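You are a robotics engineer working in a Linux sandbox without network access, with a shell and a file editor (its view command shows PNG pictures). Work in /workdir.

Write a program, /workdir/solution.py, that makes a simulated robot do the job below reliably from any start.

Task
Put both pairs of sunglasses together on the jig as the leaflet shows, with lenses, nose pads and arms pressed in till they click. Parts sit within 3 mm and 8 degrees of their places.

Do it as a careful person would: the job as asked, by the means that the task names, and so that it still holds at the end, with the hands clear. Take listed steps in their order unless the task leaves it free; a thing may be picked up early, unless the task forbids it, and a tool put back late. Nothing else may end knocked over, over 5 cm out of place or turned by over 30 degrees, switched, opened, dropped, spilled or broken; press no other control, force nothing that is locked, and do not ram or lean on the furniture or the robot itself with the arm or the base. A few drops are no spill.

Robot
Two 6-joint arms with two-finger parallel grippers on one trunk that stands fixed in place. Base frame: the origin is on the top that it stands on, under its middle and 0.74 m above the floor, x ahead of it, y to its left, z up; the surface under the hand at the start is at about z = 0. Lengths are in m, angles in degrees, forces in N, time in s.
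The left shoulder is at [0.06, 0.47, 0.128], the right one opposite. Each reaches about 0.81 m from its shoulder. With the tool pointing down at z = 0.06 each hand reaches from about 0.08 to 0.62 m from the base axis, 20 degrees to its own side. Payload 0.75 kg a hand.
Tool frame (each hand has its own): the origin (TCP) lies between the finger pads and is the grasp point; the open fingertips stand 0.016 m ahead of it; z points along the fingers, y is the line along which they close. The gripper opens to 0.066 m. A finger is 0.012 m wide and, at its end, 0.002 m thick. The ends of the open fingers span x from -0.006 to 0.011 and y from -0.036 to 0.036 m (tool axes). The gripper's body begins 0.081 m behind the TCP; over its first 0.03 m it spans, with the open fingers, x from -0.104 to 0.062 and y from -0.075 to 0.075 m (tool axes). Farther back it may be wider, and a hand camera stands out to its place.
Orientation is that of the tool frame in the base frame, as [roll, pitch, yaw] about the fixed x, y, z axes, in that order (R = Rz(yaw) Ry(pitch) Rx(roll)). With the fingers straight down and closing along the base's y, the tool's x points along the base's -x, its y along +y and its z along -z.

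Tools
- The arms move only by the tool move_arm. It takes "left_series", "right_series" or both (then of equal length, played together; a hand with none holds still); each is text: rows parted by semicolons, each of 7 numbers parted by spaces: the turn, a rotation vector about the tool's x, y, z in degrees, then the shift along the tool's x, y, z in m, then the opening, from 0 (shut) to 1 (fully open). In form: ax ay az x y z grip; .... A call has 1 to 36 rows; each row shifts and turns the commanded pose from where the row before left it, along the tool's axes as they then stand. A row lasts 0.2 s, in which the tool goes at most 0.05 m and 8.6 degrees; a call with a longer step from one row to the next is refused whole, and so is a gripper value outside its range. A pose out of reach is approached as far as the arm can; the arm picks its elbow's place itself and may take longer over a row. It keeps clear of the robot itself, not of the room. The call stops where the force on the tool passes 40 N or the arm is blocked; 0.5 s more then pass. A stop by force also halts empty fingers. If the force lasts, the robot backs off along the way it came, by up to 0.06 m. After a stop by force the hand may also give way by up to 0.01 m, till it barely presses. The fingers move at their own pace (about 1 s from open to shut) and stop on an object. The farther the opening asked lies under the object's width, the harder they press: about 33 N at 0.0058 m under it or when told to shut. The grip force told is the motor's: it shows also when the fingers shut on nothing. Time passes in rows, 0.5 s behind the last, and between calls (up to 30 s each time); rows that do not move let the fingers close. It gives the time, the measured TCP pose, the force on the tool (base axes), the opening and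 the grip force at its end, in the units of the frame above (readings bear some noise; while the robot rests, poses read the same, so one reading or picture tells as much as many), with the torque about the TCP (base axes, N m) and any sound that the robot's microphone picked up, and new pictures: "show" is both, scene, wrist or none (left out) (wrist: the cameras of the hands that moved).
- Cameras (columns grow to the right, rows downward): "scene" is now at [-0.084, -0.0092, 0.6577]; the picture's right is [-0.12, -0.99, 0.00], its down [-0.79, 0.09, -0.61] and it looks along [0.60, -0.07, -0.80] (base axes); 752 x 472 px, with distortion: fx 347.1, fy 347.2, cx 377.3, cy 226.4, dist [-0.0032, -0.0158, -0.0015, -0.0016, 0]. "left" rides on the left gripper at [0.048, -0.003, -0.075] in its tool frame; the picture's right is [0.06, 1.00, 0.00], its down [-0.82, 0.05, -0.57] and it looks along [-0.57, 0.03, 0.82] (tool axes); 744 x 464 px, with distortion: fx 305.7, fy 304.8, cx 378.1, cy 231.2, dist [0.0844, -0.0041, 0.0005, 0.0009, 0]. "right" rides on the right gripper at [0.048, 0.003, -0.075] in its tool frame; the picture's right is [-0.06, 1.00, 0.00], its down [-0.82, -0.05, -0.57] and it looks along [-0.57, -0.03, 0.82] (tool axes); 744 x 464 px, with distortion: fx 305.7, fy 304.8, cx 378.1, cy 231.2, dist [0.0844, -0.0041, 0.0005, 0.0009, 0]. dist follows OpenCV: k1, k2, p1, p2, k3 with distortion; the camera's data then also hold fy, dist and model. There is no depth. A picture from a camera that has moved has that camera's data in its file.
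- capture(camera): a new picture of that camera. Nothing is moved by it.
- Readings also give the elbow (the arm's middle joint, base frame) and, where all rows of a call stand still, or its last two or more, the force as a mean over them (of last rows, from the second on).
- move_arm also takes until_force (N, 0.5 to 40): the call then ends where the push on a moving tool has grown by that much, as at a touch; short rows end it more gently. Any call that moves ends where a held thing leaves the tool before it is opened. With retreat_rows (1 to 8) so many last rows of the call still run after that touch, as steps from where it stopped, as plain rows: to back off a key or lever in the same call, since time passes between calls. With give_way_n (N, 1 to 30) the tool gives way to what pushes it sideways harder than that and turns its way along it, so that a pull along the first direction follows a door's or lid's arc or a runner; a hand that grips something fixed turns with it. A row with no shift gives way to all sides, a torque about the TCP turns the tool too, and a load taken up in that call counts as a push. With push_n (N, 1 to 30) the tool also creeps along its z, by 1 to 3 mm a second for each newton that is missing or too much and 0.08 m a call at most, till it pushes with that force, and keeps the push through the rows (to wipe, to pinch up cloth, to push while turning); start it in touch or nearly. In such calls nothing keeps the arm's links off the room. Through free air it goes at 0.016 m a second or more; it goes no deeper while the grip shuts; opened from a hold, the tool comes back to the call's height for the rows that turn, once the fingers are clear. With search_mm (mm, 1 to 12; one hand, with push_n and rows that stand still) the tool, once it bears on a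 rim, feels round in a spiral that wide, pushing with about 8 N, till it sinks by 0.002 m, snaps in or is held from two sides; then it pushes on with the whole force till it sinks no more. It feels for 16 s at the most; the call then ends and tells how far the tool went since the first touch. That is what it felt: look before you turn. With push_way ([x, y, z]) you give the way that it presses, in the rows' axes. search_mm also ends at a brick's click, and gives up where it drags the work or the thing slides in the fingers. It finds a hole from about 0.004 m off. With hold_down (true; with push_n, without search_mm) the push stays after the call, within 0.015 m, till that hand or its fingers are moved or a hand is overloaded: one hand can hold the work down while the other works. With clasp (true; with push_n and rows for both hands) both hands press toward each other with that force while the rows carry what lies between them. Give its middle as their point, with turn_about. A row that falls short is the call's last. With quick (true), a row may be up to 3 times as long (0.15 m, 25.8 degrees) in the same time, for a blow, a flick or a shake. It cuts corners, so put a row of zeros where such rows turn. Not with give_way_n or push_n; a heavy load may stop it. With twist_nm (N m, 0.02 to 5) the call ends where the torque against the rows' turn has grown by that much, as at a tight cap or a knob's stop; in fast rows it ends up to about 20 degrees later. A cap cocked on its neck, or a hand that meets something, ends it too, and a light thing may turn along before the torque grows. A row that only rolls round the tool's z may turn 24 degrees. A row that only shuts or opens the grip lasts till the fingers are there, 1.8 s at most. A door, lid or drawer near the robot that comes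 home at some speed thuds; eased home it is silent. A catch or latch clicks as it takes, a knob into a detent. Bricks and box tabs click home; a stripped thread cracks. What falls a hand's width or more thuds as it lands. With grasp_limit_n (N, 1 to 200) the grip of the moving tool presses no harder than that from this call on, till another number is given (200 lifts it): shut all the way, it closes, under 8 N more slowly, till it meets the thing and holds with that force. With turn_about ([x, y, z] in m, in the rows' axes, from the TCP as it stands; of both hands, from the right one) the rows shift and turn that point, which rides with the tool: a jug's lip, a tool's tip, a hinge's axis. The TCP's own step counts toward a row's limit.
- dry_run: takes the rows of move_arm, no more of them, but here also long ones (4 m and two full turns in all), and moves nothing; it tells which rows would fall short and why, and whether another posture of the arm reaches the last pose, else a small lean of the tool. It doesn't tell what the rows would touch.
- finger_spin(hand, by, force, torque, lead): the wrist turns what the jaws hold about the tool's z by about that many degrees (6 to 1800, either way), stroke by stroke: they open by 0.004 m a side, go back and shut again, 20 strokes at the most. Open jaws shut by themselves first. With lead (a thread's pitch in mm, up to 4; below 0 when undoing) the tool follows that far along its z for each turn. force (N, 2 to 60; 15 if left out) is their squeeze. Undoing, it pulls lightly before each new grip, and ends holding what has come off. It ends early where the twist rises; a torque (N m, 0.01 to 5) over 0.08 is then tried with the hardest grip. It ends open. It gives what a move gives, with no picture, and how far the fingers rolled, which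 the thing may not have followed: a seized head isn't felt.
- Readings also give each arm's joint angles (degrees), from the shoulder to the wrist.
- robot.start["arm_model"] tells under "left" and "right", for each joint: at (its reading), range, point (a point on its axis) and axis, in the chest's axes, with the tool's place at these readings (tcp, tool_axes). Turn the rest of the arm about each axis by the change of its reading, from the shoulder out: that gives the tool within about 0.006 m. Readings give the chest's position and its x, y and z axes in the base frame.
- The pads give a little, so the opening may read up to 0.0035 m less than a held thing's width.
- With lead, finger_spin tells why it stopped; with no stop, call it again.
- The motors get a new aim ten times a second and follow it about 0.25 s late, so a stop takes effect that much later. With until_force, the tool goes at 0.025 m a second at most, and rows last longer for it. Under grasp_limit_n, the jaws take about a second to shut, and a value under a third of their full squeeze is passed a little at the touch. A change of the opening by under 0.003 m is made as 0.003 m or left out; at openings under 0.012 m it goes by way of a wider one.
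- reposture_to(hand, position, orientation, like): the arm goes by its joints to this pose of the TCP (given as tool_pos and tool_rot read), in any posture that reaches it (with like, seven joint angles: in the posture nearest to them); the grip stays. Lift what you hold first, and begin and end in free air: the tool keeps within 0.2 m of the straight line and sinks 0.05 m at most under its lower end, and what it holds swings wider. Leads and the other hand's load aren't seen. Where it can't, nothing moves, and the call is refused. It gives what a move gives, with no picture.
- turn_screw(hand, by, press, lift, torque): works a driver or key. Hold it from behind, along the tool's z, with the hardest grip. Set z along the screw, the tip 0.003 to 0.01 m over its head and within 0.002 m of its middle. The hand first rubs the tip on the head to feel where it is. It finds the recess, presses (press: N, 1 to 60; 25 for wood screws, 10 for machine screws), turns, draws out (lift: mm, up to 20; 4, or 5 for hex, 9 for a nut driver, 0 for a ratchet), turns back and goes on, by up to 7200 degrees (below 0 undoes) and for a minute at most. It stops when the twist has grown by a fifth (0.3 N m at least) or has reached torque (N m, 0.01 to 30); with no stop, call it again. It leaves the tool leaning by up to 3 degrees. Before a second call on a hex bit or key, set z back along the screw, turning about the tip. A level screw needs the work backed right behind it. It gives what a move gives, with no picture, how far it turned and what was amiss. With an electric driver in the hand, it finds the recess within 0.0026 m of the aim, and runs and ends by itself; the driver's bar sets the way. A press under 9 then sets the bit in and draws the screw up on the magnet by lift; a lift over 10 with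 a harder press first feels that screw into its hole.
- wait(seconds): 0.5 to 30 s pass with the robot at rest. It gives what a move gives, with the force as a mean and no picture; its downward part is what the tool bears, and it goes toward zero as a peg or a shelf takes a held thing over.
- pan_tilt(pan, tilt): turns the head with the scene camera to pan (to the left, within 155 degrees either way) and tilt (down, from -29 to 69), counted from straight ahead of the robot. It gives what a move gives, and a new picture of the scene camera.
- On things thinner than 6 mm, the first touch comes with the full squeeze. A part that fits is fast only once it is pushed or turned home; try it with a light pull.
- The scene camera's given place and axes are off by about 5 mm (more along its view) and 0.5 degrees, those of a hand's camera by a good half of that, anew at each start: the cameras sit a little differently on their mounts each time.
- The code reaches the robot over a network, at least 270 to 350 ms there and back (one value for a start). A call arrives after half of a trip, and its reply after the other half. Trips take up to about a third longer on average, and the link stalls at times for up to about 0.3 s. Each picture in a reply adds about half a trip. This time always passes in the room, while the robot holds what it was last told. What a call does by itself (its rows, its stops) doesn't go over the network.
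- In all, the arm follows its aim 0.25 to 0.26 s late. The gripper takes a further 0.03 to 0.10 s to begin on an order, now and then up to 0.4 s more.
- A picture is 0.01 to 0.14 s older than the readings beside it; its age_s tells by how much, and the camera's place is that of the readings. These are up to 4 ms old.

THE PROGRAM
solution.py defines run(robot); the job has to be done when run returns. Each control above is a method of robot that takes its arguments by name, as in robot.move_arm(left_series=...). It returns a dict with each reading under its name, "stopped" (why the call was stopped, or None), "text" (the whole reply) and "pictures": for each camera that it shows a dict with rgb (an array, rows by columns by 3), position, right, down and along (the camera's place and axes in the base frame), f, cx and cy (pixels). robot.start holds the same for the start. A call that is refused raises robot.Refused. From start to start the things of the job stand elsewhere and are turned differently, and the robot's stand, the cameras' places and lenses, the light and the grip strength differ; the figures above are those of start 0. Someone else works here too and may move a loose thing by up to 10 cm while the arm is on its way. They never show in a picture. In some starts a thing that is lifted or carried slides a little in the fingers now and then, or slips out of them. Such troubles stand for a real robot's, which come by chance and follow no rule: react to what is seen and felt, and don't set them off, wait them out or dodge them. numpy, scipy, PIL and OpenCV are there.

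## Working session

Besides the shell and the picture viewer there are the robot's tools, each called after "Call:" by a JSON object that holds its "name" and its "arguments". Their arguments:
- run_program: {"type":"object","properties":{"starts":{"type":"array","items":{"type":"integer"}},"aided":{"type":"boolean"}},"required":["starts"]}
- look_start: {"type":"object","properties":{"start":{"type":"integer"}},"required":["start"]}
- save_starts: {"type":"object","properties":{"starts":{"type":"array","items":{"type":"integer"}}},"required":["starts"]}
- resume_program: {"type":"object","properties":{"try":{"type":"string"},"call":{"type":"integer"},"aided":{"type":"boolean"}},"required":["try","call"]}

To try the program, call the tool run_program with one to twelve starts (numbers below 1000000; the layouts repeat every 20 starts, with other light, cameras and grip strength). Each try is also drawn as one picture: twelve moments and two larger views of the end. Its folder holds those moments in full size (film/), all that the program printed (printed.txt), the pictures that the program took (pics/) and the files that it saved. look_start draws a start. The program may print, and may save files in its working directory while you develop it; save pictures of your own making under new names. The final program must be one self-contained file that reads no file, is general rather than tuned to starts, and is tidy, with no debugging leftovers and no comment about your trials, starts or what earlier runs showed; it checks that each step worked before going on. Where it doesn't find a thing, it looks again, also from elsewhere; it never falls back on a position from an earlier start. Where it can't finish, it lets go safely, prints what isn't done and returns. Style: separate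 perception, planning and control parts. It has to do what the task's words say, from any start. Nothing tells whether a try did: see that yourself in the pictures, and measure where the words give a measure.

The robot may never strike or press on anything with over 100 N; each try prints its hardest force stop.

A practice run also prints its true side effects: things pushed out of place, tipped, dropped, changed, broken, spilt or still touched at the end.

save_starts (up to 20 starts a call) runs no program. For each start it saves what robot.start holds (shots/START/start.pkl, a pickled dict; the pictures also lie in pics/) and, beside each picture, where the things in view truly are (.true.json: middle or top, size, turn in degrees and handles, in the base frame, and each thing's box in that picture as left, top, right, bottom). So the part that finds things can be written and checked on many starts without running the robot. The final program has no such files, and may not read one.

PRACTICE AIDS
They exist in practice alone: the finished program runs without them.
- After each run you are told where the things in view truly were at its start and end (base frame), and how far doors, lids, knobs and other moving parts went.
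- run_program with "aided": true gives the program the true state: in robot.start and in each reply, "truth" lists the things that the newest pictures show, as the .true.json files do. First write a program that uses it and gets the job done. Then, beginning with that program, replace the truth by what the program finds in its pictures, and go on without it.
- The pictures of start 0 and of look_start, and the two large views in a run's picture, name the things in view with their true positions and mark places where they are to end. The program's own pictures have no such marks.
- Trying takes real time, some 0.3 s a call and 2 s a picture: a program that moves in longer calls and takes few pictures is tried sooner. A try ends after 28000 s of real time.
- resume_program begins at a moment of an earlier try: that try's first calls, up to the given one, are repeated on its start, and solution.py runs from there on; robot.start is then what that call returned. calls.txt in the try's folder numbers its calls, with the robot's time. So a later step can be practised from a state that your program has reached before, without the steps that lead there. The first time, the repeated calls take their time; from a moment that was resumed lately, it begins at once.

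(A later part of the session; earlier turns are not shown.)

```bash
cd /workdir; python rep.py 058 | head -60; cat t29.py | head -50
```

```text
runs/058_start256
   c-nose@981 o(0.9,0.6,3.6) o(0.1,-0.1,1.5) snap mounted
runs/058_start258
   t-arm@473 S(6.6,5) o(-0.5,-0.2,6.7) o(-0.8,0.8,1.0) snap mounted
   t-arm@624 o(-0.6,0.7,1.8) snap mounted <astray>
   c-front@10 laid loose laid mounted
   c-arm@1514 <astray> o(-0.5,0.3,6.4) o(-0.1,0.2,2.3) snap mounted
runs/058_start259
runs/058_start264
   t-front@4 <astray> laid mounted
   t-arm@384 <astray> o(-0.6,0.1,1.3) snap mounted
   c-arm@1079 o(0.5,3.0,7.4) o(-0.5,0.4,6.6) o(0.4,1.7,7.0) o(1.4,-0.4,3.2) snap mounted
   c-arm@1345 <astray> o(-0.3,-1.0,3.1) snap mounted
runs/058_start266
   t-nose@355 <astray> o(-0.7,0.9,1.5) snap <astray> mounted
   t-arm@458 S(3.9,1) o(0.4,0.6,0.5) snap <astray> mounted
   t-arm@679 o(-1.1,0.5,1.5) snap <astray> mounted
   c-nose@1161 o(-0.2,-0.2,4.7) o(-0.7,-0.5,1.8) snap mounted
   c-arm@1427 o(-0.1,-0.8,1.5) snap mounted <astray>
   t-front@815 <astray> mounted
runs/058_start268
   t-arm@441 o(-0.4,-0.6,1.5) snap <astray> mounted
   t-arm@536 o(0.8,-0.1,2.4) snap <astray> mounted
   c-arm@1276 o(0.7,-0.7,2.6) snap mounted <astray>
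runs/058_start269
   c-arm@1297 <astray> o(-0.9,-0.3,2.9) snap mounted
runs/058_start272
   t-arm@441 o(-0.0,0.1,7.1) o(0.6,1.1,1.4) snap mounted
from off import *
import re
for d in sorted(glob.glob('runs/05[23]*')):
    run=os.path.basename(d);T=open(d+'/dev.txt').read()
    m=re.search(r'== coral arm \[13.05 65.55(.*?)\n== ',T,re.S)
    if not m or 'snap' not in m[1]: continue
    a,b=m[1].split('heard: snap',1);n0=[int(x) for x in re.findall(r'(\d+) jig',a)];n1=[int(x) for x in re.findall(r'(\d+) jig',b)][:4]
    g=re.findall(r'margin \d+ \[(.*?)\]',a)[-1].split()
    L=logof(run);out=[]
    for n in [n0[0],n0[-1]]+n1:
        e=[e for e in L if e['n']==n][0]
        A=sorted([t for t in e['truth'] if t['name']=='tortoiseshell sunglasses arm'],key=lambda t:t['centre'][1]);F=[t for t in e['truth'] if t['name']=='tortoiseshell sunglasses front']
        f=lambda t:'%d,%d,%d/%s/%s'%(*[round(1000*x) for x in t['centre']],round(t['yaw']+90),t['tilt'])
        out.append((f(A[0]) if A else '-')+' '+(f(F[0]) if F else '-'))
    print(run[-3:],g[2],' | '.join(o if o!=p else '=' for o,p in zip(out,[0]+out)))
```

```bash
cd /workdir; cat t31.py | head -50; cat fin.sh; wc -l src/*.py
```

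```text
from off import *
import re
rows=[]
for d in sorted(glob.glob('runs/05[23467]*')):
    run=os.path.basename(d);T=open(d+'/dev.txt').read();L=logof(run)
    for m in re.finditer(r'== (\w+) arm \[ *13.05 +(-?65.55)(.*?)(?=\n== |\Z)',T,re.S):
        if 'snap' not in m[3] or 'reseat' in m[3]: continue
        a,b=m[3].split('heard: snap',1);n0=int(re.findall(r'(\d+) front',a.split('   sink')[-2])[-1]);n1=[int(x) for x in re.findall(r'(\d+) front',b)][:1]
        if not n1: continue
        g=float(re.findall(r'margin \d+ \[(.*?)\]',a)[-1].split()[4])
        get=lambda n,name:[e for e in L if e['n']==n and e['name']==name][0]
        r=[]
        for n in (n0,*n1):
            e=get(n,'front');Tt=inv(e['pose'])@e['tool'];s=six(Tt@inv(fingers_down(0,180-g)))
            r+=[apply(Tt,TIPS)[1]-float(m[2]),s[3],s[5],apply(Tt,[-15,0,-66])[1]-float(m[2])]
        h=six(inv(get(n0,'front')['pose'])@get(n0,'held')['pose'])
        rows.append((m[1][0],float(m[2])>0,180-g,get(n0,'jig')['pose'][1,3],h[3],*r))
for key in sorted({r[:3] for r in rows}):
    A=np.array([r[3:] for r in rows if r[:3]==key]);print(key,len(A));print('  mean',A.mean(0));print('  std ',A.std(0))
cd /workdir/src && cat a_geometry.py b_shapes.py c_perception.py d_control.py e_planning.py f_job.py | grep -v '#dev$' > ../solution.py
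    95 src/a_geometry.py
   292 src/b_shapes.py
   225 src/c_perception.py
   288 src/d_control.py
    13 src/dev.py
    40 src/devrun.py
   251 src/e_planning.py
    11 src/exp.py
   751 src/f_job.py
  1966 total
```

```bash
cd /workdir; sed -i "s#runs/05\[23\]\*#runs/058*#" t29.py; sed -i "s#runs/05\[23467\]\*#runs/058*#" t31.py; python t29.py; python t31.py
```

```text
256 56.5 303,70,103/2/0 300,136,36/1/0 | = | = | =
258 73.5 352,-29,103/0/0 350,36,36/1/0 | = | 351,-29,103/-1/0 350,36,36/0/0 | = | = | =
259 73.5 301,-30,103/-1/0 301,35,36/-1/0 | = | 301,-29,103/0/0 300,36,36/0/0 | = | = | =
264 73.5 202,-81,103/2/0 200,-15,36/1/0 | = | = | = | = | =
266 73.5 352,-80,103/0/0 350,-15,36/0/0 | = | 351,-79,103/-1/0 350,-14,36/0/0 | = | = | =
268 56.5 351,-81,103/0/0 350,-16,36/0/0 | = | = | = | =
269 73.5 301,-81,103/-1/0 300,-15,36/0/0 | = | 300,-80,103/-1/0 299,-15,36/-1/0 | = | = | =
272 73.5 252,-79,103/0/0 250,-14,36/1/0 | = | 251,-79,103/-1/0 250,-14,36/0/0 | = | = | =
('c', False, 29.0) 5
  mean [-83.79   1.1   -0.73   0.23   0.32  -1.19  -0.11  -1.5    0.75   1.69]
  std  [27.25  0.24  0.11  0.18  0.88  0.3   1.09  0.36  0.5   1.54]
('c', False, 39.0) 1
  mean [44.11  1.34 -0.15  0.78  0.24 -1.32 -0.11 -0.6  -0.58  1.06]
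  std  [0. 0. 0. 0. 0. 0. 0. 0. 0. 0.]
('c', False, 47.0) 2
  mean [-103.37    1.34   -0.79    1.26   -0.71   -1.71   -0.67   -0.03    0.48   -1.04]
  std  [3.05 0.25 0.16 0.26 0.14 0.59 0.97 0.34 0.7  0.8 ]
('c', True, 29.0) 6
  mean [-86.5    1.24  -1.15   0.53  -0.08  -1.86   1.65  -0.88  -0.05   2.91]
  std  [25.71  0.14  0.44  0.19  0.54  0.57  1.31  0.68  0.87  1.8 ]
('c', True, 47.0) 2
  mean [-33.55   0.92  -0.41   0.77   0.36  -1.64  -1.53  -0.86  -0.05  -0.46]
  std  [77.96  0.15  0.41  0.18  0.18  0.48  0.02  0.08  0.27  0.11]
('t', False, 39.0) 1
  mean [-101.64   -1.48    0.76   -1.95   -0.33    3.51    1.27   -0.42   -0.05    1.85]
  std  [0. 0. 0. 0. 0. 0. 0. 0. 0. 0.]
('t', False, 47.0) 7
  mean [-71.38  -1.12   0.68  -1.17  -0.25   2.29   0.13  -0.22  -0.23   0.59]
  std  [45.73  0.31  0.21  0.3   0.46  0.71  1.55  0.47  0.61  1.25]
('t', True, 29.0) 2
  mean [-33.89  -1.5    1.6   -2.52  -1.2    5.63   1.07  -1.13  -2.67   3.76]
  std  [65.75  0.05  0.18  0.17  0.31  0.55  0.95  0.42  0.08  0.39]
('t', True, 39.0) 6
  mean [-88.11  -1.55   1.06  -1.99  -0.53   4.     0.43  -0.22  -0.57   1.09]
  std  [19.95  0.24  0.43  0.22  0.29  0.5   1.11  0.59  0.49  0.72]
```

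```bash
cd /workdir; cat src/f_job.py | sed -n 1,400p
```

```text
# ======================================================================================================
# The job
# ======================================================================================================

GOOD = 0.6            # the share of a shape's edges that must be found for it to count as seen
PUSHES = range(4, 45, 4)
HARDEST = 30.0        # no push is made harder once the force reads this much
SINKING_TURN = 1.5    # how far the shoulder turns in letting an arm down into its socket
STEPS = 24            # how many steps, failed ones included, one part may take


class Moved(Trouble):
    """The board or the jig is not where it was last seen."""


class Hopeless(Exception):
    """Nothing is left to try."""


def get_ready(hand):
    """Parks the hand clear of the work, and measures where its camera sits."""
    hand.grip = FULL_OPENING
    hand.move(hand.parking, pace=40)
    tries = []
    for pitch in (0, 25, -25):
        hand.move(hand.parking @ turn(y=-pitch))
        tries.append(camera_mount(hand.picture(), hand.pose, hand.opening))
        if tries[-1][1] > 0.8:
            break
    hand.mount = max(tries, key=lambda found: found[1])[0]
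    say('mount', hand.side, six(hand.mount), [t[1] for t in tries])  #dev


def scene_pictures(robot, x, y):
    """Pictures from the head: as it stands, and then turned to look at a place in several ways."""
    yield Picture(robot.capture(camera="scene")["pictures"]["scene"])
    pan = float(np.degrees(np.arctan2(y, x)))
    for pan, down in ((pan / 2, 55), (pan, 45), (pan, 65)):
        yield Picture(robot.pan_tilt(pan=pan, tilt=down)["pictures"]["scene"])


def find_on_table(robot, shapes, x, y, reach, name):
    """Where the jig or a board stands, within reach of a place, and the picture that shows it in one of these shapes."""
    for picture in scene_pictures(robot, x, y):
        for shape in shapes:
            guesses = scan(picture, shape, (x, y, 0), (reach, reach), np.arange(-60, 61, 4))
            fit = best_of([refine(picture, shape, guess, [8, 8, 2, 0.3, 0.3, 4], (4, 3, 2, 2)) for guess in guesses])
            say(' ', name, '%.2f' % fit.share, six(fit.pose))  #dev
            if fit.share > GOOD - 0.05:
                return fit.pose, picture
    raise Hopeless(f"the {name} is nowhere to be seen")


def likeness(pair, board, picture):
    """How many of the parts on a board have this pair's colours."""
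    return sum(picture.shows(part.colour, apply(board, part.tops + part.on_board)) for part in pair.parts)


class Fitter:
    """One hand putting one pair together. Board and jig are kept as this hand's camera last saw them."""

    def __init__(self, hand, pair, pairs, board, jig):
        self.hand, self.pair, self.pairs = hand, pair, pairs
        self.board, self.jig = board, jig
        self.bearings = False               # whether this hand has seen both since the scene camera did
        self.front = shift(*pair.nest)      # the front's pose on the jig
        self.part = None                    # the part in work
        self.gripped = self.held = None     # its pose in the tool frame, as gripped and as last seen
        self.planned = None                 # and as it was when its way to the jig was planned
        self.felt = None                    # the height of its place, once a touch has shown it
        self.barred = []                    # the plans that have proved out of reach
        self.misled = []                    # the places where it was looked for in vain
        self.laid = pose()                  # the turn that a round part is laid with
        self.clicks = 0                     # the clicks heard before this part
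        self.drags = 0                      # how often it was slid since it was last held
        self.returning = False              # whether it is on its way back to the board

    # -- looking ---------------------------------------------------------------------------------------

    def picture(self):
        """A picture from the hand, in which a held part is measured anew and then left out."""
        picture = self.hand.picture()
        if self.part and self.part.state == "held":
            self.measure_held(picture)
            for body in self.part.kind.shape.hulls():
                picture.blind(apply(inv(self.hand.mount) @ self.held, body))
        return picture

    def holds(self):
        return abs(self.hand.opening + 1 - self.part.kind.width) < 2.5

    def measure_held(self, picture):
        kind, tool = self.part.kind, self.hand.pose
        if not self.holds():
            raise Trouble(f"the {kind.name} is not between the fingers")
        fit, slid = in_fingers(picture, kind.shape, tool, self.gripped, kind.play, kind.swing)
        if kind not in (PAD, ARM) and fit.share > GOOD and np.linalg.norm(self.held_off()) < 14:
            return                          # this near, the edges of its seat would mislead a finer measure
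        if slid.share > GOOD and slid.share > fit.share + 0.08 and slid.count > fit.count + 4:
            say('   SLID', fit.share, fit.count, slid.share, slid.count, six(inv(self.gripped) @ inv(tool) @ slid.pose))  #dev
            fit, self.gripped = slid, inv(tool) @ slid.pose
        note('held', picture, kind.shape, fit, tool @ self.gripped, self.hand)  #dev
        if fit.share > GOOD:
            self.held = inv(tool) @ fit.pose

    def find(self, picture, shapes, guess, doubt, name):
        """The pose of the board or the jig, within doubt mm of the guess: with its load, or else bare."""
        fit = Fit(guess)
        for shape in shapes:
            if fit.share < GOOD - 0.05:
                fit = best_of([fit, locate(picture, shape, guess, max(doubt, 4), (doubt / 10) ** 2)])
                if fit.share < GOOD + 0.1 and doubt < 30:
                    fit = best_of([fit, locate(picture, shape, guess, min(3 * doubt, 30))])
                note(name, picture, shape, fit, guess, self.hand)  #dev
        if fit.share < GOOD - 0.1 or fit.count < 40:
            raise Moved(f"the {name} is not where it was")
        return fit.pose

    def see_board(self, picture, doubt):
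        self.board = self.find(picture, (self.pair.board(), board_shape()), self.board, doubt, "board")

    def see_jig(self, picture, doubt):
        self.jig = self.find(picture, (loaded_jig(self.pairs), bare_jig(self.pairs)), self.jig, doubt, "jig")

    def see_surroundings(self, picture, doubt):
        """Sees the board and the jig anew, if they are near a loose part."""
        for see, thing, size in ((self.see_board, self.board, (150, 150)), (self.see_jig, self.jig, (115, 235))):
            if (np.abs(apply(inv(thing), self.part.lies[:3, 3])[:2]) < size).all():
                with contextlib.suppress(Moved):
                    see(picture, doubt)

    def is_the_part(self, picture, fit):
        """Whether a fit shows the part in work, and not its twin or something of its shape."""
        part = self.part
        twins = [self.whereabouts(other) for other in self.pair.parts if other.kind is part.kind and other is not part]
        return (fit.share > GOOD and all(np.linalg.norm(gap(twin, fit.pose)[:2]) > 20 for twin in twins)
                and (part.kind is ARM or picture.shows(part.colour, apply(fit.pose, part.tops))))

    def see_source(self, doubt):
        """Looks at the part that is to be picked up, and gives its pose."""
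        picture, part = self.picture(), self.part
        if part.state == "on board":
            self.see_board(picture, doubt)
            shape = Shape().add(part.kind.shape).behind(board_shape(), -part.on_board)
            spread = [2, 2, 0.2, 0.2, 0.2, 2] if part.kind in (FRONT, LENS) else [0.3, 0.3, 0.1, 0.3, 0.25, 1]
            guess = self.whereabouts(part) @ turn(y=RACK_LEAN * (part.kind is ARM))
            fit = refine(picture, shape, guess, spread)
            note('part', picture, shape, fit, guess, self.hand)  #dev
            if fit.share > GOOD:
                return fit.pose
            part.state, part.lies, doubt = "loose", guess, 15
        elif doubt >= 15:
            self.see_surroundings(picture, doubt)
        fit = locate(picture, part.kind.shape, part.lies, max(doubt, 4))
        note('loose', picture, part.kind.shape, fit, part.lies, self.hand)  #dev
        if not (self.is_the_part(picture, fit) if doubt >= 15 else fit.share > GOOD):
            part.state = "lost"
            self.misled.append(part.lies)
            raise Trouble(f"the {part.kind.name} is not where it was")
        part.lies = fit.pose
        return fit.pose

    def spot(self, picture, x, y, reach):
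        """Searches a picture for the lost part, within reach of a place, and tells whether it shows."""
        part, shape = self.part, self.part.kind.shape
        yaws = [0] if part.kind is LENS else np.arange(-180, 180, 6)
        guesses = [guess for level in (-5, 10, 25)
                   for guess in scan(picture, shape, (x, y, self.board[2, 3] + level), (reach, reach), yaws)
                   if picture.shows(part.colour, apply(guess, part.tops))]
        fits = [fit for fit in (locate(picture, shape, guess, 12) for guess in guesses) if self.is_the_part(picture, fit)]
        fresh = [fit for fit in fits if all(distance(fit.pose, place) > 20 for place in self.misled)]
        note('spot', picture, shape, best_of(fresh or fits or [Fit(part.lies)]), part.lies, self.hand)  #dev
        if fits:
            part.state, part.lies = "loose", best_of(fresh or fits).pose
        return bool(fits)

    def whereabouts(self, part):
        """Where a part of this pair is taken to be."""
        if part.state == "on board":
            return self.board @ shift(*part.on_board)
        return self.jig @ self.front @ shift(*part.on_front) if part.state in ("laid", "mounted") else part.lies

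    def place(self):
        """The pose that the part is to have."""
        return self.board @ shift(*self.part.on_board) if self.returning else self.jig @ self.front @ shift(*self.part.on_front)

    def see_target(self, doubt):
        """Looks at where the part is to go: as a rule, at the jig and at the front on it."""
        picture = self.picture()
        if self.returning:
            self.see_board(picture, doubt)
            return picture
        self.see_jig(picture, doubt)
        if self.part.state == "held" and self.swung():
            raise Trouble(f"the {self.part.kind.name} has swung in the fingers")
        if self.part is not self.pair.front:
            guess = self.jig @ shift(*self.front[:2, 3], NEST_Z) @ turn(z=heading(self.front))
            fit = refine(picture, self.pair.glasses(), guess, [0.4, 0.4, 0.15, 0.1, 0.1, 0.3], (3, 2, 2))
            note('front', picture, self.pair.glasses(), fit, self.jig @ shift(*self.pair.nest), self.hand)  #dev
            if fit.share > GOOD:
                self.front = inv(self.jig) @ fit.pose
        if self.part.kind is ARM and doubt <= 3:
            fit = refine(picture, socket_shape(), self.place(), [0.3, 0.3, 0.15, 0.02, 0.02, 0.05], (3, 2, 2))
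            note('socket', picture, socket_shape(), fit, self.place(), self.hand)  #dev
            if fit.share > GOOD:
                self.front = inv(self.jig) @ fit.pose @ shift(*-self.part.on_front)
            if self.felt is not None and self.part.state == "held":      # a touch tells the distance better
                sight = self.place()[:3, 3] + TENON * UP - picture.pose[:3, 3]
                say('   felt', '%.2f' % (self.felt - self.place()[2, 3]))  #dev
                self.jig = shift(*sight * np.clip(self.felt - self.place()[2, 3], -3, 3) / sight[2]) @ self.jig
        return picture

    def see_laid(self):
        """Looks at the part that was let go of, and gives its pose relative to its place."""
        picture, kind = self.see_target(5), self.part.kind
        fit = locate(picture, kind.shape, self.place() @ shift(z=1), 3)
        for doubt in (10, 22):
            if fit.share < GOOD + 0.1:
                fit = best_of([fit, locate(picture, kind.shape, self.place() @ shift(z=3), doubt)])
        note('placed', picture, kind.shape, fit, self.place(), self.hand)  #dev
        if fit.share < GOOD:
            self.part.state, self.part.lies = "lost", self.place()
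            raise Trouble(f"the {kind.name} is not at its place")
        return inv(self.place()) @ fit.pose

    def out_of_nest(self, picture):
        """Fits the glasses and the jig under them apart, on one level, and tells whether they disagree."""
        self.see_jig(picture, 15)
        nest, rims = self.jig @ shift(*self.pair.nest), np.outer((-1, 1), (0, RIM_Y, 0))
        under = lying(picture, Shape().add(bare_jig(self.pairs), -self.pair.nest), nest)
        glasses = lying(picture, self.pair.glasses(), nest)
        aside = np.hypot(*(apply(inv(under.pose) @ glasses.pose, rims) - rims)[:, :2].T).max()
        note('bare', picture, Shape().add(bare_jig(self.pairs), -self.pair.nest), under, nest, self.hand)  #dev
        note('seat', picture, self.pair.glasses(), glasses, nest, self.hand)  #dev
        say('   seat %.1f %.2f %.2f' % (aside, under.share, glasses.share))  #dev
        return aside > 2 or min(under.share, glasses.share) < GOOD - 0.05

    def view(self, place, height):
        """Takes the hand to where it looks down on a place, and gives its picture."""
        tools = [place @ tips_at(x, 0, height + z) for z in (0, 40, 80) for x in (-45, -10, -90)]
        self.travel(*sorted(tools, key=lambda tool: room(tool, self.boxes(), self.obstacles()) < 8))
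        return self.picture()

    def get_bearings(self):
        """A first look at the jig and at the board, from well above."""
        self.see_jig(self.view(self.jig @ shift(y=self.pair.nest[1]), 130), 30)
        if self.pair.those("on board"):
            self.see_board(self.view(self.board, 190), 30)
        self.bearings = True

    def look_round(self):
        """Finds the jig and the board anew with the scene camera."""
        robot, self.bearings = self.hand.robot, False
        self.travel(self.hand.parking)
        self.jig, _ = find_on_table(robot, (loaded_jig(self.pairs), bare_jig(self.pairs)), *self.jig[:2, 3], 140, "jig")
        with contextlib.suppress(Hopeless):                 # parts that lie askew can hide too much of it
            self.board, _ = find_on_table(robot, (self.pair.board(), board_shape()), *self.board[:2, 3], 140, "board")

    # -- moving ----------------------------------------------------------------------------------------

    def obstacles(self, but=None):
        return standing_arms(self.pair, self.board, self.pairs, self.jig, but)

    def boxes(self):
        """Boxes that cover the hand, and what it holds or else the gap between its fingers."""
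        if not (self.part and self.part.state == "held"):
            return np.vstack([hand_boxes(self.hand.grip), hand_boxes(0)])
        points = apply(self.held, np.vstack(self.part.kind.shape.hulls()))
        return np.vstack([hand_boxes(self.part.kind.width), np.c_[points.min(0), points.max(0)].ravel()])

    def travel(self, *goals):
        """Goes to the first of these poses that there is a way to, and gives its number."""
        hand = self.hand
        detours = (0, 50, 90) if self.part.kind is LENS and self.part.state == "held" else (0,)
        for number, goal in enumerate(goals):
            ways = plan_ways(hand.pose, goal, self.boxes(), hand.linkage, self.obstacles(), detours)
            for corners in itertools.islice(ways, 40 * len(detours)):
                short = hand.falls_short(corners)
                if not short:
                    hand.move(*corners)
                    if hand.astray():
                        say('astray')  #dev
                        hand.renew_aim()
                    return number
                if short == [len(corners) - 1] and goal is not goals[-1]:
                    break
        raise OutOfReach("there is no way to a pose")

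    def stand_off(self, goal, least):
        """Goes to where the hand can first look at a goal, and gives how far back along the fingers that is."""
        ways = standoffs(goal, least, self.boxes(), self.obstacles())
        return ways[self.travel(*[backed(goal, way) for way in ways])]

    def approach(self, goal, look, ways):
        """Comes in along the fingers to a goal, with a look from each of these distances; a look gives the goal anew."""
        first = self.stand_off(goal, ways[0])
        goal = look(15)
        for way in ways if first > ways[0] + 30 else ways[1:]:
            self.hand.slide(backed(goal, way), pace=25)
            goal = look(6)
        return goal

    def over(self, height, x=0.0):
        """The tool's pose that has the held part so high over its place. An arm leans so that it will sink in upright."""
        place = self.place() @ shift(x, 0, height)
        lean = SINKING_TURN * np.cross(UP, self.hand.homeward(place)) * (self.part.kind is ARM)
        return moved(place, np.r_[0, 0, 0, lean]) @ self.laid @ inv(self.held)

    def held_off(self):
        """The held part's offset from its place."""
        return apply(inv(self.place()) @ self.hand.pose, self.held[:3, 3])

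    def sunk_in(self, height):
        """Whether the held part is less than so high over its place."""
        off = self.held_off()
        if np.linalg.norm(off[:2]) > 4:
            raise Trouble(f"the {self.part.kind.name} has strayed from its place")
        return off[2] < height

    def bring(self, clear):
        """Carries the held part nearly to its place, with looks on the way in."""
        def look(doubt):
            self.see_target(doubt)
            return self.over(clear)

        if self.part.kind is ARM:
            self.travel(*[self.over(clear + 22, x) for x in (-62, -50, -38)])
            look(15)
            self.hand.slide(self.over(clear + 16, -22), pace=20)
            look(6)
            self.hand.slide(self.over(clear + 10))
            look(4)
        else:
            self.approach(self.over(clear), look, (VIEW - 15, 18))
        self.hand.slide(self.over(clear + 4))
        self.hand.settle(self.over(clear), self.held[:3, 3], 1.0, (0.5, 3), rounds=5)

    def hover(self, clear, across, x=0.0):
        """Steers the held part till a picture shows it just over its place."""
        for tolerance in across + np.array([0.1, 0.15, 0.25, 0.4, 0.6]):
            self.see_target(3)
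            aside, height = self.hand.miss(self.over(clear, x), self.held[:3, 3])
            say('   miss', aside, '%.2f' % height)  #dev
            if np.linalg.norm(aside) < tolerance and -0.5 < height < 2.2:
                return
            aside = self.hand.settle(self.over(clear, x), self.held[:3, 3], across, (0, 1.8), rounds=10)
        if aside > 1.2:
            raise Trouble(f"the {self.part.kind.name} does not come to rest over its place")

    def lower(self, rim, sunk, across):
        """Lets the held part down till it has sunk past the rim of its socket, or the top of its peg."""
        hand = self.hand
        for x in (0, 0, 0, 0.8, -0.8, 1.5, -1.5):
            self.hover(rim + 1.2, across, x)
            hand.sink(self.held[:3, 3], self.place()[2, 3] + sunk - 0.7)
            touched = apply(hand.pose, self.held[:3, 3])[2]
            say('   off', self.held_off())  #dev
            if self.sunk_in(sunk):
                return
            self.press(self.held[:3, 3], (3, 5), rim + 4)           # over the chamfer
            self.see_target(3)
            say('   off seen', self.held_off())  #dev
            if self.clicked() or self.sunk_in(sunk):
                return
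            self.felt = touched - rim
            hand.relax()
            hand.settle(self.over(rim + 2), self.held[:3, 3], 1.5, (-0.5, 2.5), rounds=5)
        raise Trouble(f"the {self.part.kind.name} does not find its place")

    def set_down(self, clear):
        self.bring(clear)
        self.hover(clear, 0.4)
        self.hand.sink(self.held[:3, 3], self.place()[2, 3])

    def let_go(self, back):
        """Opens the fingers and draws them back so far, and on with looks while an arm stands between them."""
        hand, part = self.hand, self.part
        hand.relax()
        part.state = "mounted" if self.clicked() else "laid"
        left = shift(z=self.held_off()[2]) @ self.laid @ inv(self.held)
        hand.set_grip(plan_release(hand.pose, self.obstacles(part)) if part.kind.standing else part.kind.release)
        hand.slide(backed(hand.pose, back))
        for back in range(back + 25, 150, 25):
            if all(room(hand.pose, hand_boxes(0), arm) > 12 for arm in arms_of(part, self.place())):
                return
            self.see_target(4)
            hand.slide(backed(self.place() @ left, back))

    def clicked(self):
        return self.hand.clicks > self.clicks

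    def press(self, point, forces=PUSHES, give=7.0):
        """Pushes down harder and harder till it clicks, unless the hand goes farther than the part can give."""
        start = apply(self.hand.pose, point)
        for force in forces:
            if not self.clicked() and np.linalg.norm(self.hand.force) < HARDEST:
                if np.linalg.norm(apply(self.hand.pose, point) - start) > give:
                    raise Trouble(f"the {self.part.kind.name} gives way")
                self.hand.bear(point, -force * UP)
                say('   push', force, apply(inv(self.place()) @ self.hand.pose, point), self.hand.force)  #dev
```

```bash
cd /workdir; cat src/f_job.py | sed -n 401,760p
```

```text
    def touch(self, spot):
        """Shuts the fingers and sets their lowest corner down on a spot. Gives that corner."""
        hand = self.hand
        hand.set_grip(0)
        drop = hand.pose[2, :3] @ (TIP_NEAR - TIP_FAR)
        corner = TIPS + (TIP_FAR - TIP_NEAR) * [1, 0, 1] * np.clip(drop / 2, -0.5, 0.5)
        goal = pose(hand.pose[:3, :3], spot + UP) @ shift(*-corner)
        hand.slide(shift(z=5) @ goal)
        hand.settle(goal, corner, 1.2, (0.3, 4), rounds=8)
        hand.sink(corner, spot[2] - 1.5)
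        return corner

    def press_with_fingertips(self, spot):
        self.press(self.touch(spot))
        self.hand.relax()
        if self.clicked():
            self.part.state = "mounted"
        self.hand.slide(backed(self.hand.pose, 30))

    def drag(self, spot, way):
        """Slides a flat part along this way, with the fingertips resting on it."""
        hand = self.hand
        corner = self.touch(spot)
        goal = apply(hand.pose, corner) + way
        for _ in range(6):
            miss = (goal - apply(hand.pose, corner)) * [1, 1, 0]
            if np.linalg.norm(miss) < 0.5:
                break
            need = np.linalg.solve(hand.jacobian(corner)[:3, :3], miss)
            hand.lead(need + 1.4 * hand.friction(np.sign(need) * [1, 0, 1]) + hand.leaning())
        hand.relax()
        hand.slide(backed(hand.pose, 30))

    # -- the steps -------------------------------------------------------------------------------------

    def hunt(self):
        """Looks for a lost part: from the hand round where it was last known, and then from the head."""
        part, last = self.part, self.part.lies[:2, 3]
        self.hand.grip = FULL_OPENING
        for x, y in last + [(0, 0), (0, 130), (0, -130), (-120, 0), (120, 0)]:
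            with contextlib.suppress(OutOfReach):
                if self.spot(self.view(shift(x, y, self.board[2, 3]), 190), x, y, 150):
                    break
        else:
            self.travel(self.hand.parking)
            if not any(self.spot(picture, *last, 350) for picture in scene_pictures(self.hand.robot, *last)):
                raise Hopeless(f"the {part.kind.name} is nowhere to be seen")
        self.stand_off(shift(*part.lies[:3, 3]) @ tips_at(-15, 0, 0), VIEW + 20)
        self.see_source(20)
        for other in self.pair.parts:       # the lenses are alike: one that has fallen on a free rim belongs there
            if other.kind is part.kind is LENS and other.state != "mounted":
                if slidable(inv(self.jig @ self.front @ shift(*other.on_front)) @ part.lies):
                    part.state, part.on_front, other.on_front = "laid", other.on_front, part.on_front
                    break

    def choose_grasp(self, where):
        """The best plan for the part that the robot can reach, with a margin to its own body if there is one."""
        hand, part = self.hand, self.part
        round_source = round_target = self.obstacles(part)
        if part.state == "loose":
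            things = [(self.board, self.pair.board()), (self.jig, loaded_jig(self.pairs))]
            things += [(other.lies, other.kind.shape) for other in self.pair.those("loose", part)]
            things = np.vstack([apply(place, shape.surface()) for place, shape in things])
            near = things[np.linalg.norm(things - where[:3, 3], axis=1) < 110]
            round_source = np.vstack([round_target, near[apply(inv(where), near)[:, 2] > 2]])
        plans = [(worth, plan) for worth, plan in plan_grasps(part, where, self.place(), hand.linkage, round_source, round_target)
                 if not any(np.allclose(plan, barred) for barred in self.barred)]
        for (grasp, taken, laid), margin in by_merit(plans):
            if hand.reaches(where @ taken @ grasp, VIEW, margin) and hand.reaches(self.place() @ laid @ grasp, VIEW, margin):
                say('   margin', margin, six(taken @ grasp))  #dev
                return grasp, taken, laid
        raise Hopeless(f"the {part.kind.name} cannot be reached")

    def choose_turn(self, target):
        """Plans how to lay the part down at a target, as it now lies in the fingers, and tells whether that can be done."""
        hand, grasp, self.planned = self.hand, inv(self.held), self.held
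        for self.laid, margin in by_merit(plan_turns(self.part, grasp, target, hand.linkage, self.obstacles())):
            if hand.reaches(target @ self.laid @ grasp, VIEW, margin):
                say('   turn', margin, heading(self.laid))  #dev
                return True
        return False

    def swung(self):
        """Whether the part has turned in the fingers so far that the plan for laying it no longer holds."""
        return tilt(inv(self.planned) @ self.held) > 9

    def take(self):
        """Shuts the fingers on the part where it is."""
        hand, part, kind = self.hand, self.part, self.part.kind
        where = self.whereabouts(part)
        plan = self.choose_grasp(where)
        grasp, self.laid = plan[1] @ plan[0], plan[2]
        hand.grip = kind.opening
        try:
            goal = self.approach(where @ grasp, lambda doubt: self.see_source(doubt) @ grasp, (VIEW, 26))
            hand.nudge(backed(goal, 18), TIPS)
            if hand.settle(backed(goal, 18), TIPS, 1.5, (-3, 4), rounds=6) > 3:
                raise Trouble(f"the hand does not come to rest over the {kind.name}")
            hand.nudge(backed(goal, 1.5), TIPS, pace=5)
            hand.settle(goal, TIPS, 1.2, (-0.3, 1.8), rounds=4)
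            where = self.see_source(3)
            if hand.settle(where @ grasp, TIPS, 0.6, (-0.5, 0.7)) > 2:
                raise Trouble(f"the hand does not come to rest at the {kind.name}")
        except OutOfReach:
            self.barred.append(plan)
            raise
        hand.relax(hold=3)
        self.gripped = self.held = self.planned = pinched(inv(hand.pose) @ where @ plan[1], kind)
        self.felt = None
        p0 = hand.pose  #dev
        hand.set_grip(0)
        say('   grip', hand.opening, six(inv(where @ grasp) @ p0), six(inv(p0) @ hand.pose))  #dev
        if not self.holds():
            raise Trouble(f"the fingers missed the {kind.name}")
        part.state, part.lies = "held", hand.pose @ self.held

    def pick(self):
        hand, part = self.hand, self.part
        self.take()
        if part.kind is ARM and distance(part.lies, self.board @ shift(*part.on_board)) < RACK_TOP - part.on_board[2]:
            return self.draw_out()
        hand.slide(shift(z=14) @ hand.pose, pace=5)
        self.picture()
        self.gripped = self.held
        hand.slide(backed(hand.pose, 45), pace=15)

    def draw_out(self):
        """Draws the held arm out of its rack. Leaning to the board's middle, it is least apt to jam and lift the board."""
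        hand, start, slot = self.hand, self.hand.pose, self.hand.pose @ self.held @ shift(z=17)
        for lean in (1.5, 4, 6, 0):
            leant = slot @ turn(0.7 * lean * np.sign(self.part.on_board[1]), -lean) @ inv(slot) @ start
            hand.slide(leant, pace=3)
            hand.slide(shift(*RACK_LIFT * (leant @ self.held)[:3, 2]) @ leant, pace=3)
            picture = self.picture()
            rack = locate(picture, board_shape(), shift(z=-10) @ hand.pose @ inv(start) @ self.board, 14)
            note('rack', picture, board_shape(), rack, self.board, hand)  #dev
            if rack.share < GOOD + 0.2 or rack.count < 100 or (inv(rack.pose) @ hand.pose @ self.held)[2, 3] > RACK_TOP:
                self.gripped = self.held
                return
            say('JAM')  #dev
            hand.slide(shift(z=3) @ start, pace=3)
        self.part.state = "on board"
        raise Trouble("the arm is stuck in its rack")

    def lay(self):
        """Takes the held part to its place, presses it in if it can be pressed so, and lets go."""
        hand, kind = self.hand, self.part.kind
        self.drags = 0
        if self.swung() and not self.choose_turn(self.place()):
            self.put_back()
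        elif self.part is self.pair.front:
            self.set_down(2.5)
            self.let_go(20 if kind.standing else 40)
            if kind is not FRONT:           # with lenses in, it hides its nest from so near
                self.part.state = "mounted"
        elif kind is LENS:
            tips = [tip + [0, side * LENS_RADIUS, 0] for tip in (TIP_FAR, TIP_NEAR) for side in (-1, 1)]
            clear = RIM_HEIGHT - LEDGE + 0.5 - np.clip(apply(inv(self.held), tips)[:, 2].min(), -8, 0)
            self.bring(clear)
            self.hover(clear, 0.45)
            self.let_go(25)
        elif kind is PAD:
            self.bring(6)
            self.lower(4.8, 2.8, 0.4)
            self.press(self.held[:3, 3], PUSHES[:8])
            self.let_go(25)
        else:
            self.bring(TENON + 1.2)
            self.lower(TENON, 4, 0.35)
            self.press_arm()

    def press_arm(self):
        """Presses the held arm into its socket, leaning it this way and that till it clicks."""
        hand = self.hand
        self.press(self.held[:3, 3])
        for lean in (0, 3, -3):
            if not self.clicked():
                hand.relax()
                self.see_target(3)
                hand.slide(self.place() @ shift(*self.held_off()) @ turn(y=lean) @ inv(self.held), pace=2)
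                self.press(self.held[:3, 3])
        self.let_go(20)

    def finish(self):
        """Checks the part that was laid, and presses it home."""
        part, off = self.part, self.see_laid()
        aside, height = np.linalg.norm(off[:2, 3]), off[2, 3]
        if part is self.pair.front and aside < 1.6 and apply(off, FRONT_ENDS)[:, 2].max() < 1.4:
            self.pair.seated = True
            self.front, part.state = shift(*self.pair.nest) @ shift(*off[:2, 3]) @ turn(z=heading(off)), "mounted"
        elif part.kind is LENS and aside < 1.9 and tilt(off) < 3:
            self.press_with_fingertips(apply(self.place(), (LENS_HEIGHT + 1.5) * UP))
        elif part.kind is LENS and slidable(off) and self.drags < 5:
            self.drags += 1
            self.drag(apply(self.place() @ off, LENS_HEIGHT * UP), -self.place()[:3, :2] @ off[:2, 3])
        elif part.kind is PAD and aside < 1.5 and height < 4 and tilt(off) < 8:
            self.press_with_fingertips(apply(self.place(), (PAD_HEIGHT + height) * UP))
        else:
            part.state, part.lies = "loose", self.place() @ off
            if part.kind is ARM and aside < 2.5 and height < 4:
                self.take()
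                self.press_arm()

    def check_seat(self):
        """Looks whether the front still sits in its nest. If three looks show it out, it is the part in work again."""
        pair, out = self.pair, []
        for y, height in ((0, 120), (0, 150), (25, 150), (-25, 150)):
            out.append(self.out_of_nest(self.view(self.jig @ shift(*pair.nest) @ shift(y=y), height)))
            if not out[0] or out.count(False) == 2 or out.count(True) == 3:
                break
        pair.seated = out.count(True) < 3
        if not pair.seated:
            say('reseat')  #dev
            pair.join()
            self.start_on(pair.front)
            self.front = shift(*pair.nest)
            pair.front.state, pair.front.lies = "loose", self.place()

    def recover(self):
        """Gets the hand into free air after a mishap, with the part if it still has it."""
        hand, part = self.hand, self.part
        with contextlib.suppress(Trouble):
            hand.relax()
        if part.state == "held" and not self.holds():
            part.state, part.lies = "lost", hand.pose @ self.held
        ways = [shift(z=40) @ hand.pose, tips_at(*apply(hand.pose, TIPS) + 40 * UP, facing(hand.pose)),
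                shift(*30 * (UP + hand.homeward(hand.pose))) @ hand.pose]
        if part.state != "held":
            hand.set_grip(min(max(hand.opening + 7, part.kind.release), FULL_OPENING))
            ways.insert(0, backed(hand.pose, 50))
        with contextlib.suppress(Trouble):
            hand.slide(next((way for way in ways if not hand.falls_short([way])), ways[0]), pace=10)
        hand.renew_aim()

    def put_back(self):
        """Sets the held part down at its place on the board."""
        part, self.returning = self.part, True
        try:
            if not self.choose_turn(self.place()):
                raise Hopeless(f"the {part.kind.name} cannot be laid down")
            if part.kind is ARM:
                rim = RACK_TOP - part.on_board[2]
                self.bring(rim + 1.2)
                self.lower(rim, rim - 4.5, 0.5)
            else:
                self.set_down(4)
            height = self.held_off()[2]
            self.let_go(20)
        finally:
            if part.state != "held":
                part.state, part.lies = "on board" if height < 3 else "loose", self.place() @ shift(z=height)
            self.returning = False

    def start_on(self, part):
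        self.part, self.barred, self.misled, self.clicks = part, [], [], self.hand.clicks
        self.pair.seated = False

    def fit(self, part):
        """Takes a part, step by step, from wherever it is to its place, and sees that the front has stayed in its nest."""
        self.start_on(part)
        say('==', self.pair.name, part.kind.name, part.on_front, self.hand.reply['time_s'])  #dev
        steps = {"on board": self.pick, "loose": self.pick, "lost": self.hunt, "held": self.lay, "laid": self.finish,
                 "mounted": self.check_seat}
        trouble = None
        troubles = 0  #dev
        for _ in range(STEPS):
            if troubles > 9: break  #dev
            try:
                if trouble:
                    self.recover()
                if isinstance(trouble, Moved):
                    self.look_round()
                trouble = None
                if not self.bearings:
                    self.get_bearings()
                steps[self.part.state]()
                if self.pair.seated:
                    return say('   ->', self.part.state, self.hand.reply['time_s'])  #dev
                    return
                if self.part.state != "mounted": say('   ->', self.part.state, self.hand.reply['time_s'])  #dev
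            except Trouble as mishap:
                say(f"{self.pair.name} {part.kind.name}: {mishap}")  #dev
                troubles += 1  #dev
                trouble = mishap
        raise Hopeless(f"the {self.part.kind.name} could not be fitted")

    def put_aside(self):
        """Sets the held part down on the bare table, before its nest or behind it."""
        hand, part = self.hand, self.part
        self.travel(*[self.jig @ shift(x, self.pair.nest[1], 15) @ self.laid @ inv(self.held) for x in (-110, 100)])
        hand.sink(TIPS, -np.inf)
        hand.relax()
        part.state, part.lies = "loose", hand.pose @ self.held
        self.recover()

    def give_up(self):
        """Frees the hand of a part that it cannot fit."""
        for put_down in (self.put_back, self.put_back, self.put_aside, self.put_aside):
            with contextlib.suppress(Trouble, Hopeless):
                self.recover()
                if self.part.state == "held":
                    put_down()
                return

    def park(self):
        for _ in range(3):
            with contextlib.suppress(Trouble):
                return self.travel(self.hand.parking)
            with contextlib.suppress(Trouble):
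                self.recover()
        raise Hopeless(f"the {self.hand.side} hand cannot be got out of the way")

    def build(self, parts):
        """Fits these parts in their order. One that cannot be fitted is left out, but without the front there is no pair."""
        for part in parts:
            try:
                self.fit(part)
            except Hopeless as reason:
                print(f"The {self.pair.name} pair: {reason}.")
                self.give_up()
                if self.part is self.pair.front or part.state == "held":
                    break
        self.park()

    def inspect(self):
        """A last look at this pair, in case the work on the other one has shifted it."""
        self.bearings = False
        if self.pair.seated:
            self.build([self.pair.front])


def run(robot):
    pairs = [Pair("tortoiseshell", "green", "orange", 1), Pair("coral", "blue", "white", -1)]
    hands, faults = [Hand(robot, "left"), Hand(robot, "right")], []
    try:
        for hand in hands:
            get_ready(hand)
        jig, _ = find_on_table(robot, [jig_shape()], 300, 0, 240, "jig")
        boards = [find_on_table(robot, [pairs[0].board()], 300, y, 270, "board") for y in (330, -330)]
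        sides = max(((0, 1), (1, 0)), key=lambda sides: sum(likeness(pair, *boards[side]) for pair, side in zip(pairs, sides)))
        say('  likeness', [[likeness(pair, *board) for board in boards] for pair in pairs])  #dev
        fitters = [Fitter(hands[side], pair, pairs, boards[side][0], jig) for pair, side in zip(pairs, sides)]
        for fitter in fitters:
            fitter.build(fitter.pair.parts)
        fitters[0].inspect()
    except (Trouble, Hopeless) as reason:
        faults.append(str(reason))
    faults += [f"a {pair.name} {part.kind.name} is not fitted" for pair in pairs for part in pair.parts if part.state != "mounted"]
    faults += [f"the {pair.name} pair was not seen to sit in its nest" for pair in pairs if not pair.seated]
    print("Not done: " + "; ".join(faults) + "." if faults else "Both pairs are put together.")
```

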